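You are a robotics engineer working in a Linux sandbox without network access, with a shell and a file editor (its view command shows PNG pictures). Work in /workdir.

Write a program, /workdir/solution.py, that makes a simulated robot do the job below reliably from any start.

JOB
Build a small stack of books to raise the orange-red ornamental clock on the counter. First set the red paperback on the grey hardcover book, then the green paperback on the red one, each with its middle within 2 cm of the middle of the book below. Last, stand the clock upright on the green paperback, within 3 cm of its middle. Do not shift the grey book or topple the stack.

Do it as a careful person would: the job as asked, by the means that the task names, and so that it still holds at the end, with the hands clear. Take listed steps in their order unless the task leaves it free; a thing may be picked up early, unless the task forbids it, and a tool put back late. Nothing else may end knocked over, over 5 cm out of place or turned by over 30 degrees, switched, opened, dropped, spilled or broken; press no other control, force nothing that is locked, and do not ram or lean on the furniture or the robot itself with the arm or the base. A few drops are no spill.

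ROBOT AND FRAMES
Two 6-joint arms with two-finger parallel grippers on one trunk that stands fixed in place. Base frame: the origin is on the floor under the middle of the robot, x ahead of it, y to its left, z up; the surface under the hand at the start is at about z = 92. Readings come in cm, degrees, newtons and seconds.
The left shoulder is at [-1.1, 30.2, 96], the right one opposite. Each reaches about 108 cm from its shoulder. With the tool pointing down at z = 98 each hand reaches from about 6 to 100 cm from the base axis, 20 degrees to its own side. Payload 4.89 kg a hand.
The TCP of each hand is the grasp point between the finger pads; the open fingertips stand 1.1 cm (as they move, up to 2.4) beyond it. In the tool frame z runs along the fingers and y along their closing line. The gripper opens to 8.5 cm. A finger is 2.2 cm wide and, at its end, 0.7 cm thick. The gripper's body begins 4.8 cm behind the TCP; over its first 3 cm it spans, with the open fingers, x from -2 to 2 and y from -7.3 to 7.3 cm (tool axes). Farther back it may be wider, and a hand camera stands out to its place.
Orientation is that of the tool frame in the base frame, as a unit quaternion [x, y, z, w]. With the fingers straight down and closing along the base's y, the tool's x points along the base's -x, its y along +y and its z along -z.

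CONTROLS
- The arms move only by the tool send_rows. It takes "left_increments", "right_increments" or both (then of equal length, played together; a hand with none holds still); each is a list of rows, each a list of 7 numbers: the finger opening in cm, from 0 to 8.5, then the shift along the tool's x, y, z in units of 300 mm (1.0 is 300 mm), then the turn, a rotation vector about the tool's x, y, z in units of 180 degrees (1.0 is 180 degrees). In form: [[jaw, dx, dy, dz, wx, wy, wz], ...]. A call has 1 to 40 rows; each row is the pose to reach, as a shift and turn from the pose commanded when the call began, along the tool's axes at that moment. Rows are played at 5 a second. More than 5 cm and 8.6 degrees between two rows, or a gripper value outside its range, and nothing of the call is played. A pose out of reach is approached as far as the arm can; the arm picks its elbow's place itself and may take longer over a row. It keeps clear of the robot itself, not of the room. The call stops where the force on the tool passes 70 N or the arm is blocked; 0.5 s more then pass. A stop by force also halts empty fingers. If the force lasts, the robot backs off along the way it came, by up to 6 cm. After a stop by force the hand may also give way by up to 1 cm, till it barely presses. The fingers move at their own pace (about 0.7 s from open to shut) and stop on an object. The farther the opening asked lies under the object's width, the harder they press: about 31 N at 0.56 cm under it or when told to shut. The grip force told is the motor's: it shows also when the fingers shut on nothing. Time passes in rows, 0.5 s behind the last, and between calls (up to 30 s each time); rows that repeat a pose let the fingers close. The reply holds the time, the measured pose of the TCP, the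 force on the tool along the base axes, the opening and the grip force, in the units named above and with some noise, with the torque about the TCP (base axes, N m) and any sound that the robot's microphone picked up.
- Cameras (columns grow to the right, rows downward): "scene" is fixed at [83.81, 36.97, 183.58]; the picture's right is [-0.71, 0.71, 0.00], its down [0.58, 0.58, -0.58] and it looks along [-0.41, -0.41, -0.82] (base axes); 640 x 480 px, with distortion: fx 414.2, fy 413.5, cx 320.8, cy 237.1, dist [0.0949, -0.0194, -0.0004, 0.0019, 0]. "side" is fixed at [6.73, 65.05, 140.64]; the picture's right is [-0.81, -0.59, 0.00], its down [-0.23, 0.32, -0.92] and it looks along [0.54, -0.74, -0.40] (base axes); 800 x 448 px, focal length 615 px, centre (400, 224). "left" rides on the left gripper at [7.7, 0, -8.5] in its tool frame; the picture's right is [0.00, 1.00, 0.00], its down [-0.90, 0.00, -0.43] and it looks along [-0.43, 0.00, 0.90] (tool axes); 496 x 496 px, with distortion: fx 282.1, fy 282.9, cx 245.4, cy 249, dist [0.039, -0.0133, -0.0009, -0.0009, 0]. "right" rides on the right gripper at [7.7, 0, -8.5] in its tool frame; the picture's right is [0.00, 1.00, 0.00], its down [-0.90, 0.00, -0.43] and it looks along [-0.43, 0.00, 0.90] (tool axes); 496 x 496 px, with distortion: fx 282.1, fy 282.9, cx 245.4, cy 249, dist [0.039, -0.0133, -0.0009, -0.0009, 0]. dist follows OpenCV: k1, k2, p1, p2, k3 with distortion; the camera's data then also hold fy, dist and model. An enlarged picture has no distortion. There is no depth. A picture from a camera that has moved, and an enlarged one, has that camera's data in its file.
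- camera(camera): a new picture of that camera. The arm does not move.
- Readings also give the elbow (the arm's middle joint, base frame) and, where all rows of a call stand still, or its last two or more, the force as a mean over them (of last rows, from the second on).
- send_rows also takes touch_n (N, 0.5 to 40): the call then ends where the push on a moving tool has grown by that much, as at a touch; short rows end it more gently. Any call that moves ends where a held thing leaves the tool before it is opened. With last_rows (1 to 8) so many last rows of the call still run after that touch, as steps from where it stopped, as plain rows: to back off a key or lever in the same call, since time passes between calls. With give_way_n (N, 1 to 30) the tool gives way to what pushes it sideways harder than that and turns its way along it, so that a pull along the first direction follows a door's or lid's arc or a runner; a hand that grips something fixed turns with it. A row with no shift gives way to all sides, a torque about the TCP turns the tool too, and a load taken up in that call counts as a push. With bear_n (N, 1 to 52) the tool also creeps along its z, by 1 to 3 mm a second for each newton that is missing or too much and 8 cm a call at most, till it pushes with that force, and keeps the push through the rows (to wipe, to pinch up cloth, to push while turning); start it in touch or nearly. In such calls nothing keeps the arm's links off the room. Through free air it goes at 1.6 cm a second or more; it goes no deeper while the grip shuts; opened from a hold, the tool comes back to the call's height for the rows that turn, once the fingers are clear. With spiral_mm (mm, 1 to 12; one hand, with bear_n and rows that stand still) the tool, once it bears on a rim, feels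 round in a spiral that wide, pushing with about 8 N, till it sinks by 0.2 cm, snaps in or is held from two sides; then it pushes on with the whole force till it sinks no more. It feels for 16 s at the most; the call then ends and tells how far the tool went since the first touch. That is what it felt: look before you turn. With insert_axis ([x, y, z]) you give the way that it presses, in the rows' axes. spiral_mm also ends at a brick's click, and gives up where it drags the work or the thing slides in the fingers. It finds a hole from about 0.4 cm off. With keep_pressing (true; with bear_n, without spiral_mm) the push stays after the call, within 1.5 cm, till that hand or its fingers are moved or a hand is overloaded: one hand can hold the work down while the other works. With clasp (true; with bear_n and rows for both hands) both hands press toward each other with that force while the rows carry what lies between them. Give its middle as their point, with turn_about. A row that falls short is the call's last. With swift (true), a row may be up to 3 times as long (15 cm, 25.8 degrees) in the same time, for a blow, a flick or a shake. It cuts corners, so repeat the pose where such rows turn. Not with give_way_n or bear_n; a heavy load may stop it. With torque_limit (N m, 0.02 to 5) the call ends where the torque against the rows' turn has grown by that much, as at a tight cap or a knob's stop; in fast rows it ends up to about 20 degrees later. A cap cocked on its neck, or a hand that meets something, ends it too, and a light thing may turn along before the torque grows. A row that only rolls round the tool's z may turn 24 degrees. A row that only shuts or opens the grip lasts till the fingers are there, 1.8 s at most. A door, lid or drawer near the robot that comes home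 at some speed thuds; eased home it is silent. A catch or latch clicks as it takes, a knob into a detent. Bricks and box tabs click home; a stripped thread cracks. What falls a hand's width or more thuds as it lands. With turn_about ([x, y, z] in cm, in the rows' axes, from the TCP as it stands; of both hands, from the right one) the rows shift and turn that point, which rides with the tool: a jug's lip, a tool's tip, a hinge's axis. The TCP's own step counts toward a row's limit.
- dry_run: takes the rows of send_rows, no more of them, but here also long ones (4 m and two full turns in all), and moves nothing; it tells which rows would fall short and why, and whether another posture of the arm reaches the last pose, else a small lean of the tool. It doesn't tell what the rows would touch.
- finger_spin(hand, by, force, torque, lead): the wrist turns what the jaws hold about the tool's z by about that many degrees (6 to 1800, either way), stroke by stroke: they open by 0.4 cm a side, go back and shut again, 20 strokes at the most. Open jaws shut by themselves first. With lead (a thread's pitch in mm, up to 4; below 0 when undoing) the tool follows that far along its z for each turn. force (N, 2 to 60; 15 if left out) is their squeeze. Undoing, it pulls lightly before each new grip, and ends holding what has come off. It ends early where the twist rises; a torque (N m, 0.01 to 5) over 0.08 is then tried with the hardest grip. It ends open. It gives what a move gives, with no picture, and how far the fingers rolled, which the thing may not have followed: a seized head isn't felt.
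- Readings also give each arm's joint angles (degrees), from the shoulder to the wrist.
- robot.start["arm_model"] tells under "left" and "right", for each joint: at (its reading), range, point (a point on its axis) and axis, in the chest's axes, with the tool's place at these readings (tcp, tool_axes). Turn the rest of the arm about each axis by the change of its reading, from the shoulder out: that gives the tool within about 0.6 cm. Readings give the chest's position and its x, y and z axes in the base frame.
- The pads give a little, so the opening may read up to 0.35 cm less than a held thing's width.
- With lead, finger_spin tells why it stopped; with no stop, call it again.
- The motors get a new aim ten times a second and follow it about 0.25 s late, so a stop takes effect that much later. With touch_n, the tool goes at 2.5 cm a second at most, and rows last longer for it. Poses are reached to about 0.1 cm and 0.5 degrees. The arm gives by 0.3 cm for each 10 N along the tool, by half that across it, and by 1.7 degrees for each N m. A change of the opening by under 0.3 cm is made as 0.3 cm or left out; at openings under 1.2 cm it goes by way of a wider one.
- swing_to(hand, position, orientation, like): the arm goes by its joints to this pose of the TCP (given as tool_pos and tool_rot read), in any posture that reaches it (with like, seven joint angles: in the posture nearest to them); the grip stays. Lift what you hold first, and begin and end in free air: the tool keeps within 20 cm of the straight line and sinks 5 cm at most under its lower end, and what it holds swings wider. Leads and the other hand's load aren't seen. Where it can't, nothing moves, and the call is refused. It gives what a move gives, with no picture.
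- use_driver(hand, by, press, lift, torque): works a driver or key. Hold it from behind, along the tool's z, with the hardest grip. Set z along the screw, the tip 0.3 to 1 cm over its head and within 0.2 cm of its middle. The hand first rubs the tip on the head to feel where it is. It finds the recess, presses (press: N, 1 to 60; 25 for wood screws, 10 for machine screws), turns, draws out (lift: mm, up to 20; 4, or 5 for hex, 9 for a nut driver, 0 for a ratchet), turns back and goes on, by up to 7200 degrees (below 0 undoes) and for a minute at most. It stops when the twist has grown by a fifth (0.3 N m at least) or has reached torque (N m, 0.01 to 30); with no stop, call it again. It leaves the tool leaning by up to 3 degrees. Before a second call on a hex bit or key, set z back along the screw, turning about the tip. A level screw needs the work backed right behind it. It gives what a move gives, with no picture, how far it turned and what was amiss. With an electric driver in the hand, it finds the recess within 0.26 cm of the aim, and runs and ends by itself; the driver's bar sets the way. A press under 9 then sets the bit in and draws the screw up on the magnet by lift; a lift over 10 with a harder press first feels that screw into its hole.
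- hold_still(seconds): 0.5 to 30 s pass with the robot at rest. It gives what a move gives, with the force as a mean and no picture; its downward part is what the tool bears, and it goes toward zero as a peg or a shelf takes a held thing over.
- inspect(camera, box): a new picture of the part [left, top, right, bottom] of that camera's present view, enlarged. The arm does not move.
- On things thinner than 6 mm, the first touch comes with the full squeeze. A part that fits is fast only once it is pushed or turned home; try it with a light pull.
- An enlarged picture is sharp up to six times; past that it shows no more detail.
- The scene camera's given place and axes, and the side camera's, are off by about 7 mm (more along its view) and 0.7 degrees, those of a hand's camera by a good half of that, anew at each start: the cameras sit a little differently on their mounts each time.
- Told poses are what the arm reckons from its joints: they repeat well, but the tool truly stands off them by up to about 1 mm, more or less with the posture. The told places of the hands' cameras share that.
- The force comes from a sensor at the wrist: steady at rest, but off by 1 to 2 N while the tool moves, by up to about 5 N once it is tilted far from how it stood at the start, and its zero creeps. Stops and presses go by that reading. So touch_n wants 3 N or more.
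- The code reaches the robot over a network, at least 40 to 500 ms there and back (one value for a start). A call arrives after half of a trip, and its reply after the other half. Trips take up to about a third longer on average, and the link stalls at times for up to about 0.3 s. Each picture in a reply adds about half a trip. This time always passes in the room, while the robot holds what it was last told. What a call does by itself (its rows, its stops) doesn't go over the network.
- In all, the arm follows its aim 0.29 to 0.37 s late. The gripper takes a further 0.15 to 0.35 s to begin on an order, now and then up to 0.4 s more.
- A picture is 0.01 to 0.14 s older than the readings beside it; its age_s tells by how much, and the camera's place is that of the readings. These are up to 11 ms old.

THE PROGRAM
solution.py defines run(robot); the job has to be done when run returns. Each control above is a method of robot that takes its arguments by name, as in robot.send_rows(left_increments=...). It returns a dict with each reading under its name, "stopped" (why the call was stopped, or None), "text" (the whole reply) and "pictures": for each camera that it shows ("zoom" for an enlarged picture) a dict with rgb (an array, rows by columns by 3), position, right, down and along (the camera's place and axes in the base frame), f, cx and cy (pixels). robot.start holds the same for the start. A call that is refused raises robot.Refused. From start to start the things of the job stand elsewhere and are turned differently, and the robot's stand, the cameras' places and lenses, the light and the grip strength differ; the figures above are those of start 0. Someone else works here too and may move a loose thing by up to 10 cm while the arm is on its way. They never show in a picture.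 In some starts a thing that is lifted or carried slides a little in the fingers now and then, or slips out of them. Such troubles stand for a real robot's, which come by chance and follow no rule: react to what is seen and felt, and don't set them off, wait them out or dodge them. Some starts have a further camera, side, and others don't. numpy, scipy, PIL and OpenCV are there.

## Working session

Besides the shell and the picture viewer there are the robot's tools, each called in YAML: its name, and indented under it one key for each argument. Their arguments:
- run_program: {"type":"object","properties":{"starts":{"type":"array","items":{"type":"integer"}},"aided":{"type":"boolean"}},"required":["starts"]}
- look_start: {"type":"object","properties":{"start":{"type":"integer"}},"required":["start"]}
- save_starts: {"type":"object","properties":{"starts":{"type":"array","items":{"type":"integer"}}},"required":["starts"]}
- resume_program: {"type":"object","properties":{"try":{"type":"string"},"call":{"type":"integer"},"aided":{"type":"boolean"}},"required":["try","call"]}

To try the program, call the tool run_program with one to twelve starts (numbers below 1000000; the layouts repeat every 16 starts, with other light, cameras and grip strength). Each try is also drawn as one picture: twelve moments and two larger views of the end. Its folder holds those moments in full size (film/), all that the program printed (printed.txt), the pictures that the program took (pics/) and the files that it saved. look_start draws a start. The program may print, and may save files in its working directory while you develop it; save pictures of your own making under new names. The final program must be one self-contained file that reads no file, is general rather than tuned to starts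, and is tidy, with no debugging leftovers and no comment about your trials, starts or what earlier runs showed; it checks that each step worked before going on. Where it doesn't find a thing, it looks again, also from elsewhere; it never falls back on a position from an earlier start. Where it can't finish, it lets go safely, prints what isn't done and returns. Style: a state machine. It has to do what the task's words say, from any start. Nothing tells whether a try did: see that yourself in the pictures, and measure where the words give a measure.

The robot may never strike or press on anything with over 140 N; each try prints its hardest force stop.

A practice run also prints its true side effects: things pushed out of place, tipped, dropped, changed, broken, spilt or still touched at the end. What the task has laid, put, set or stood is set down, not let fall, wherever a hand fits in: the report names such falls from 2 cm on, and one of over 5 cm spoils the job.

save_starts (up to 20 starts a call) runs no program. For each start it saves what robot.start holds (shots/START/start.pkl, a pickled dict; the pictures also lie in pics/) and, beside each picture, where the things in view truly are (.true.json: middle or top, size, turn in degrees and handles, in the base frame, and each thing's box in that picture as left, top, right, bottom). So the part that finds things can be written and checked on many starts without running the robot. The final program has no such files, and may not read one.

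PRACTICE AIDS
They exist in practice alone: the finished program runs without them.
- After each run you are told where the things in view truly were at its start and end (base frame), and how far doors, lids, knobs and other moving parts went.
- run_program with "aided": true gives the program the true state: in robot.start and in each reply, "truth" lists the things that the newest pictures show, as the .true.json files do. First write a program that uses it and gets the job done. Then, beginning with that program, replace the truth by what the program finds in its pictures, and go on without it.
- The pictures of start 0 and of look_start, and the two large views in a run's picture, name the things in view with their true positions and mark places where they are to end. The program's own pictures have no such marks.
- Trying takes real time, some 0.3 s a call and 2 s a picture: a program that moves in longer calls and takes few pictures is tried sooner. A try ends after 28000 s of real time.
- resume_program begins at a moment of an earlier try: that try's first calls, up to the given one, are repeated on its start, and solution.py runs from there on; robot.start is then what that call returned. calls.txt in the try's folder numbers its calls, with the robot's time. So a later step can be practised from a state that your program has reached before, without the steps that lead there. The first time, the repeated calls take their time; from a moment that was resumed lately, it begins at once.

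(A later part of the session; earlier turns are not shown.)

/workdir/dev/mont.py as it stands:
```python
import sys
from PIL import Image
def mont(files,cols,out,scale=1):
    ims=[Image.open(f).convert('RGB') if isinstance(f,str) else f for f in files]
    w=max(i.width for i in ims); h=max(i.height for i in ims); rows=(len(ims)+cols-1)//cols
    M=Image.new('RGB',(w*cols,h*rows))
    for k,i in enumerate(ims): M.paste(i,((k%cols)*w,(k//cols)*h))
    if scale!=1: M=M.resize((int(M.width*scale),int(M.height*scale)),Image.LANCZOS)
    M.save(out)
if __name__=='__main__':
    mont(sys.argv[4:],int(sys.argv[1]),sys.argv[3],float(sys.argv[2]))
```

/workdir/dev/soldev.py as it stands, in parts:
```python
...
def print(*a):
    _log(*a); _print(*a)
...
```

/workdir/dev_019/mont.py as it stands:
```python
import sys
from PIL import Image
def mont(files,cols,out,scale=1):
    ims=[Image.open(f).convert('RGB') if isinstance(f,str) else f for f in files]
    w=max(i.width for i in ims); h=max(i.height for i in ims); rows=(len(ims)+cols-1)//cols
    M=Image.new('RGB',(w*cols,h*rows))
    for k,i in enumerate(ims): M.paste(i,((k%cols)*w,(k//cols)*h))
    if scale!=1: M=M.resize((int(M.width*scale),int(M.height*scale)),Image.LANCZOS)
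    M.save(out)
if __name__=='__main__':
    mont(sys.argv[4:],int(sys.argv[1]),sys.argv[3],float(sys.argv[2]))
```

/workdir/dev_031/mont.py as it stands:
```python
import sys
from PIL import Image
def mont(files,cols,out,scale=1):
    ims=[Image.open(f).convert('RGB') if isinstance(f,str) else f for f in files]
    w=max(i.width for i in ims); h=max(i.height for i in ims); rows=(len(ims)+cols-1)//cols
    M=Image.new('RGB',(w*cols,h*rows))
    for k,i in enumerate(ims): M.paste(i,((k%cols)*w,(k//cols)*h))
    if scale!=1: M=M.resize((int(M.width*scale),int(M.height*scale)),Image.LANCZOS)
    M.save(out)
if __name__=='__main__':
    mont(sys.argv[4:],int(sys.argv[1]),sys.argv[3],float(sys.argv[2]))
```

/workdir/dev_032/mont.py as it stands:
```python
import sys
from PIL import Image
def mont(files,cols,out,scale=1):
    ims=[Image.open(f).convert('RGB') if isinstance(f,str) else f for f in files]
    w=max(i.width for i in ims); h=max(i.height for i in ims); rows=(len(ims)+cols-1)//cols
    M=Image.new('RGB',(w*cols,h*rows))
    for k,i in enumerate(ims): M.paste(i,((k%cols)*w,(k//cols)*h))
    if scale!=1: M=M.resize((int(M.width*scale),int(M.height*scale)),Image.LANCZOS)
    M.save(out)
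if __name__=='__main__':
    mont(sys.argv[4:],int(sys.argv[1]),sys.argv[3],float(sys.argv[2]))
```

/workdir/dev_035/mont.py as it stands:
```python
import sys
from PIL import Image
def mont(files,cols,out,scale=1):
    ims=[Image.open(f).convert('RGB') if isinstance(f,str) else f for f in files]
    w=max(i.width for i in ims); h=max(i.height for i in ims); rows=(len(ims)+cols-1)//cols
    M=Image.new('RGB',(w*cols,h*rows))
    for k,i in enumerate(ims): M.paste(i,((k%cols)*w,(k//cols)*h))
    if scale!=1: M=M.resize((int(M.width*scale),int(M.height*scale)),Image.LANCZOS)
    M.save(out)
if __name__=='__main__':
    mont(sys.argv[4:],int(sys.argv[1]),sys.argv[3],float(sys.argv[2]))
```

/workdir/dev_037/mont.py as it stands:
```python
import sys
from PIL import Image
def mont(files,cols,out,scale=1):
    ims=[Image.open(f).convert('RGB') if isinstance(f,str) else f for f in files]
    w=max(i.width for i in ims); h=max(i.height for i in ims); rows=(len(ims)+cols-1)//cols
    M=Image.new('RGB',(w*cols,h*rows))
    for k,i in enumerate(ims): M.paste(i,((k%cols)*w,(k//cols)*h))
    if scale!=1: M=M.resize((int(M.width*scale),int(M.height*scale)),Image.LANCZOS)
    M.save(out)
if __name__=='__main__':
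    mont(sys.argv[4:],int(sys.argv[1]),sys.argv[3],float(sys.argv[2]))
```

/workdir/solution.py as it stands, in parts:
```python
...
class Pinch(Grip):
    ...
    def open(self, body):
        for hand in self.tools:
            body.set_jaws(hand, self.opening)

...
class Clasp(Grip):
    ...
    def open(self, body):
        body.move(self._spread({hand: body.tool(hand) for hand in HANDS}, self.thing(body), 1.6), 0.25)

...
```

```bash
cd /workdir; python3 - <<'E'
import numpy as np,glob,ast,re,collections
from PIL import Image
R={208:[(48.8,1),(49.1,.5),(49,.4),(49,.5)],209:[(48.8,-4),(49.3,-4),(49,-3.9),(48.9,-3.8)],210:[(48.8,-4),(49.1,-4.2),(49.2,-4.2),(48.5,-3.6)],211:[(48.8,-4),(49.9,-4.1),(50.8,-4.3),(50.4,-3.9)],212:[(63.8,6),(64.6,6),(64.7,5.9),(65.1,5.9)],213:[(48.8,1),(49.9,.7),(49.9,1),(50,.8)],214:[(48.7,-4),(48.4,-4.1),(48.7,-4.1),(48.4,-3.8)],215:[(48.8,-4),(49.6,-4),(49.7,-4),(49.6,-3.8)],216:[(48.8,1),(49.2,1.2),(49,1),(48.4,1.5)],217:[(48.8,6),(49.6,5.9),(49.3,5.5),(49.2,5.6)],218:[(48.8,1),(49.5,.7),(49.6,.7),(49.4,1.3)],219:[(53.8,1),(54.4,.9),(54.8,1.2),(54.7,1.3)],220:[(48.8,6),(49.2,5.8),(49,5.9),(48.6,6.3)],221:[(48.8,1),(49.2,1),(49.3,1.1),(48.9,1.5)],222:[(53.8,-4),(54.4,-4),(54.6,-3.9),(54.6,-3.6)],223:[(48.8,1),(48.3,.5),(48.1,.2),(47.8,.6)]}
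D=np.array([np.linalg.norm(np.diff(v,axis=0),axis=1) for v in R.values()]); print('worst red/green/clock',D.max(0).round(2))
M=Image.new('RGB',(4*480,4*360))
for k,d in enumerate(sorted(glob.glob('runs/03[78]_*'))):
    M.paste(Image.open(sorted(glob.glob(d+'/film/*.png'))[-1]).convert('RGB').resize((480,360)),(k%4*480,k//4*360))
M.save('/tmp/ends.png')
s=open('solution.py').read(); t=ast.parse(s); words=collections.Counter(re.findall(r'\w+',s))
print('defined but used once:',[n.name for n in ast.walk(t) if isinstance(n,(ast.FunctionDef,ast.ClassDef)) and words[n.name]<2])
print('side camera in',len(glob.glob('runs/03[78]_*/pics/000_side.png')),'of 16')
E
for d in runs/03[78]_*; do cmp -s $d/solution.py solution.py || echo differs $d; done; grep -n '#' solution.py; awk 'length>120' solution.py
```

```text
worst red/green/clock [1.14 0.92 0.92]
defined but used once: ['choose', 'examine', 'approach', 'grasp', 'set_down', 'recover', 'survey', 'finish']
side camera in 16 of 16
29:# ------------------------------------------------------------------------------------ geometry
151:# ---------------------------------------------------------------------------------------- arms
157:    WRIST, FORE, UPPER = 21, 32, 41  # the first ball of each of these parts
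264:# -------------------------------------------------------------------------------------- shapes
348:# -------------------------------------------------------------------------------------- seeing
705:# --------------------------------------------------------------------------------------- scene
930:# --------------------------------------------------------------------------------------- robot
1139:# --------------------------------------------------------------------------------------- grips
1463:# ----------------------------------------------------------------------------------------- job
1516:    # States
1657:    # Looking
1702:    # Planning
1786:    # Moving
```

View /tmp/ends.png

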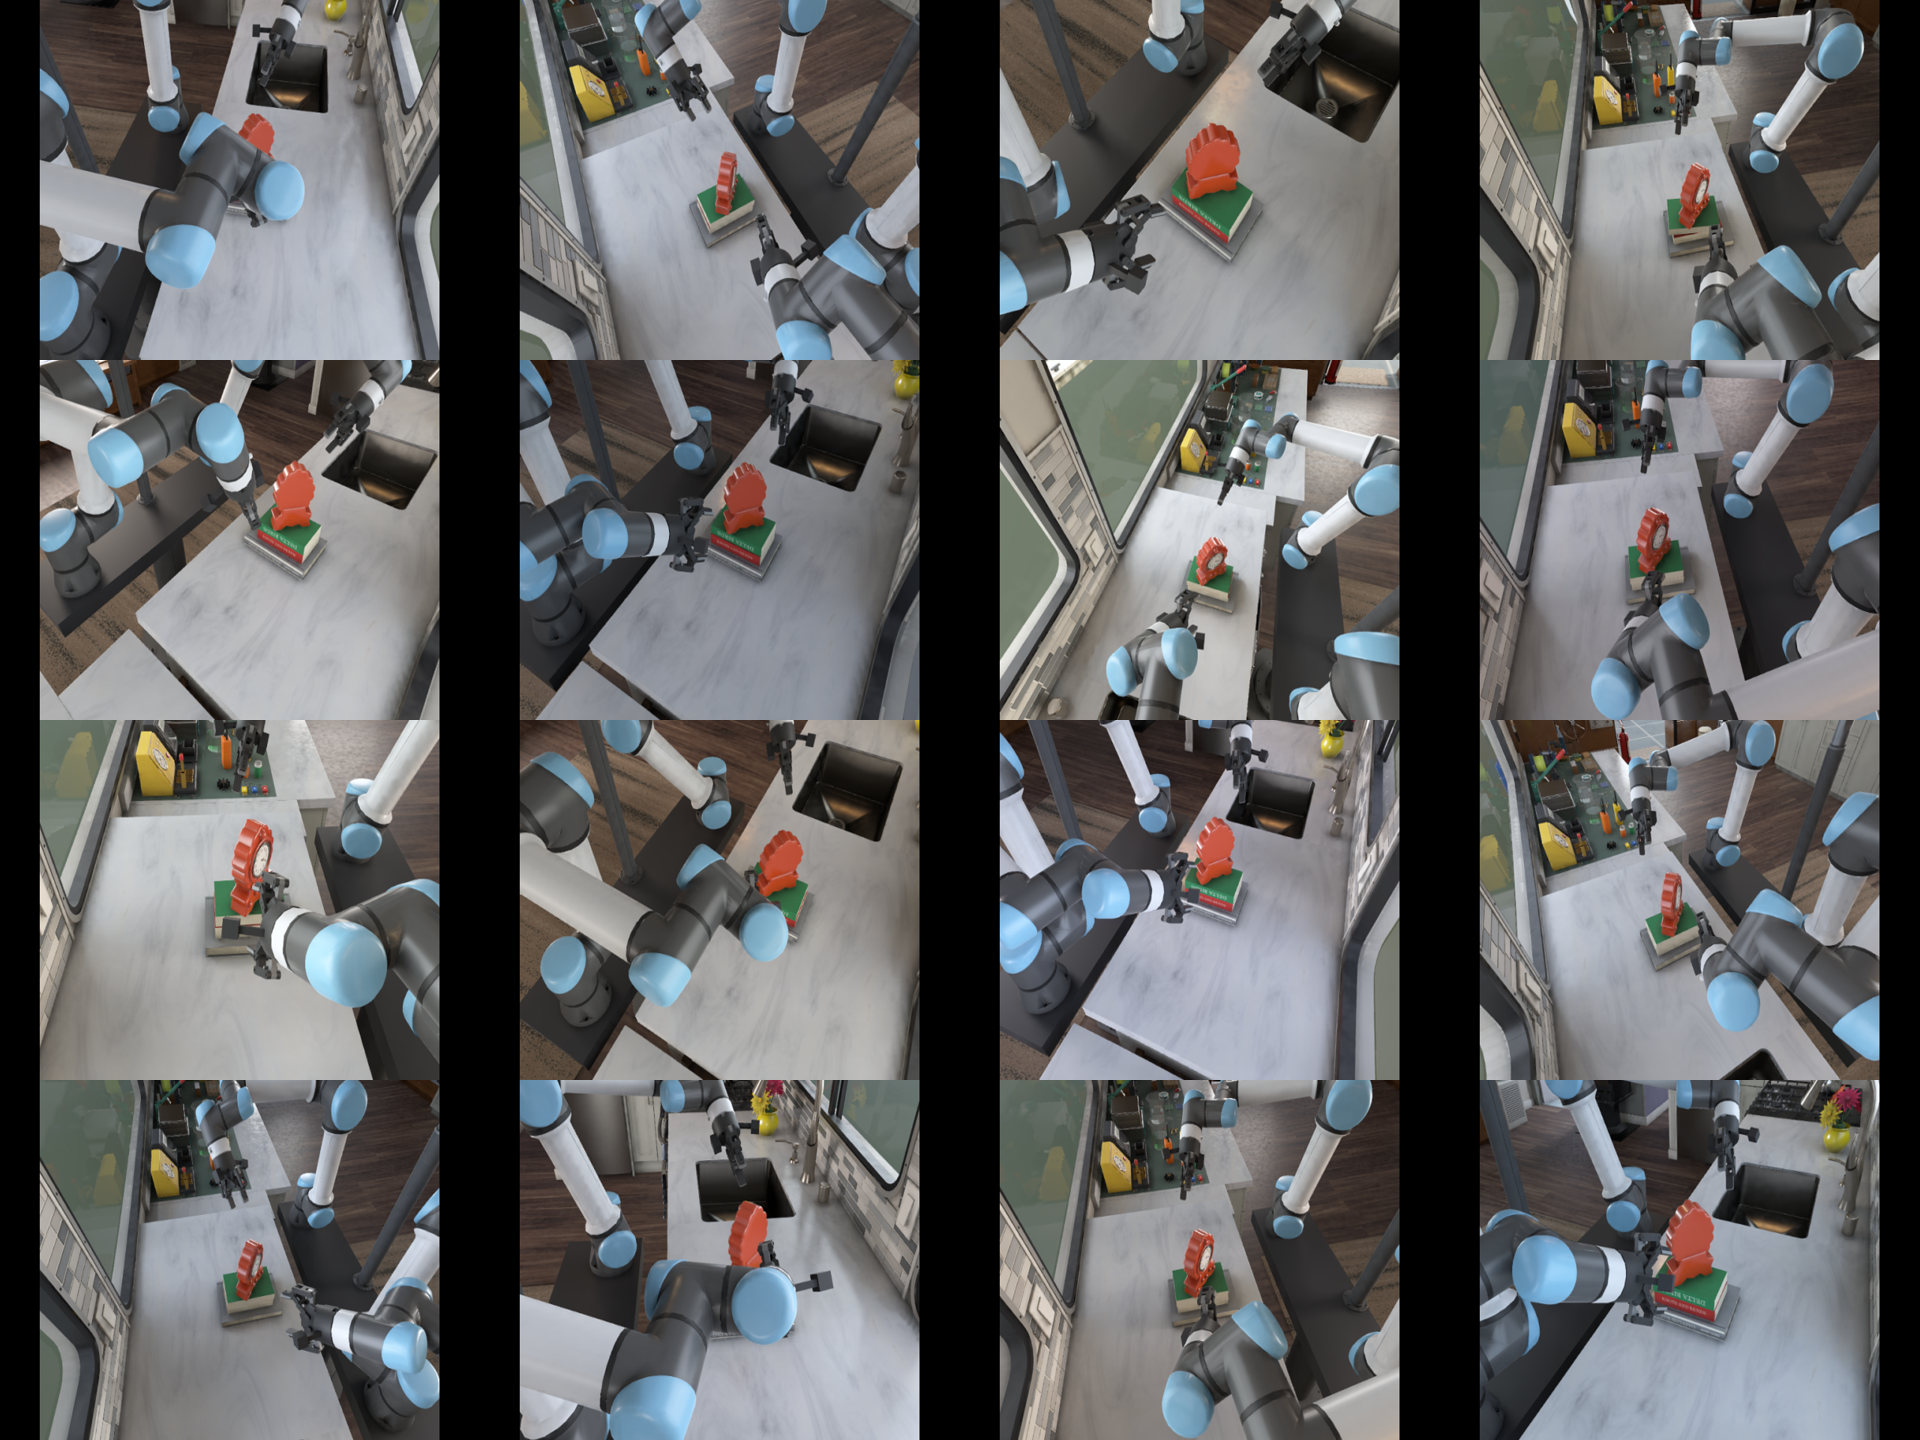

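View /workdir/runs/037_start214/film.png

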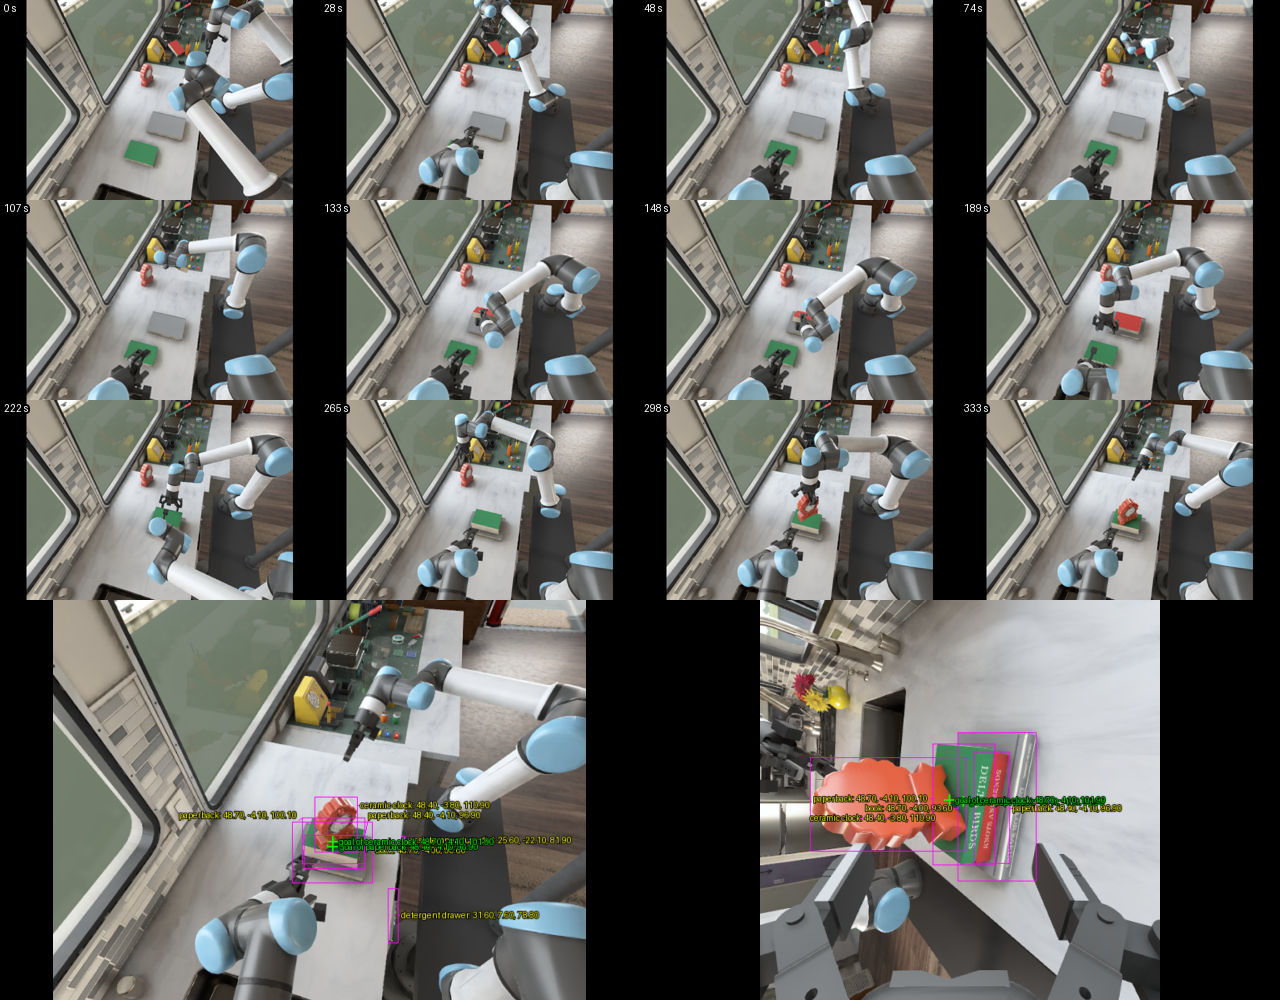

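```bash
cd /workdir/runs; f=""; for d in 037_start208 038_start221; do f="$f $(ls $d/pics/*_left.png | tail -1) $(ls $d/pics/*_right.png | tail -1)"; done; python3 ../dev/mont.py 4 0.8 /tmp/m.png $f
```

```text
(no output)
```

View /tmp/m.png

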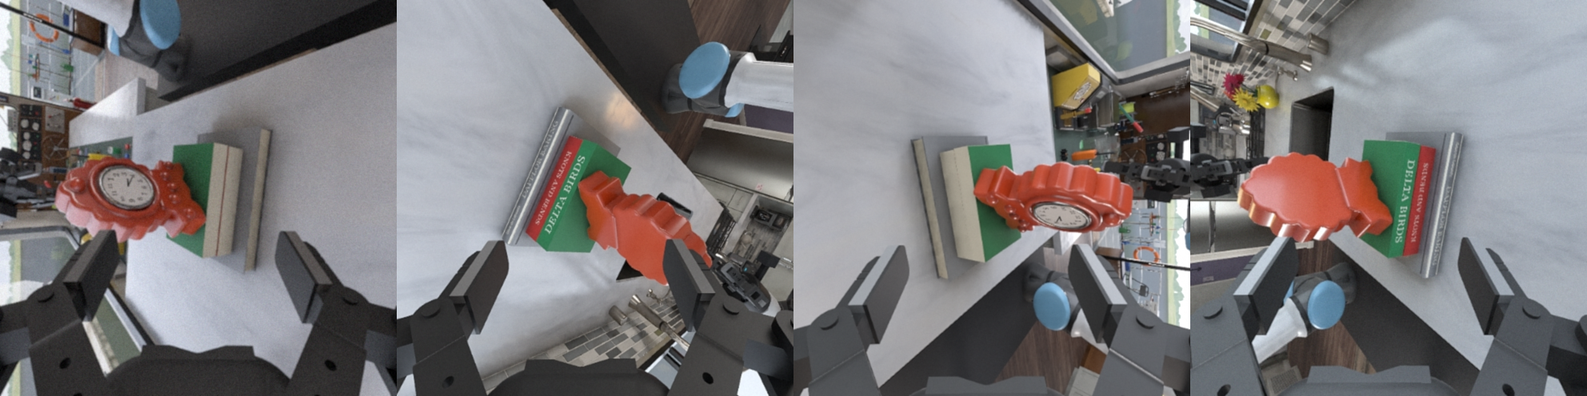

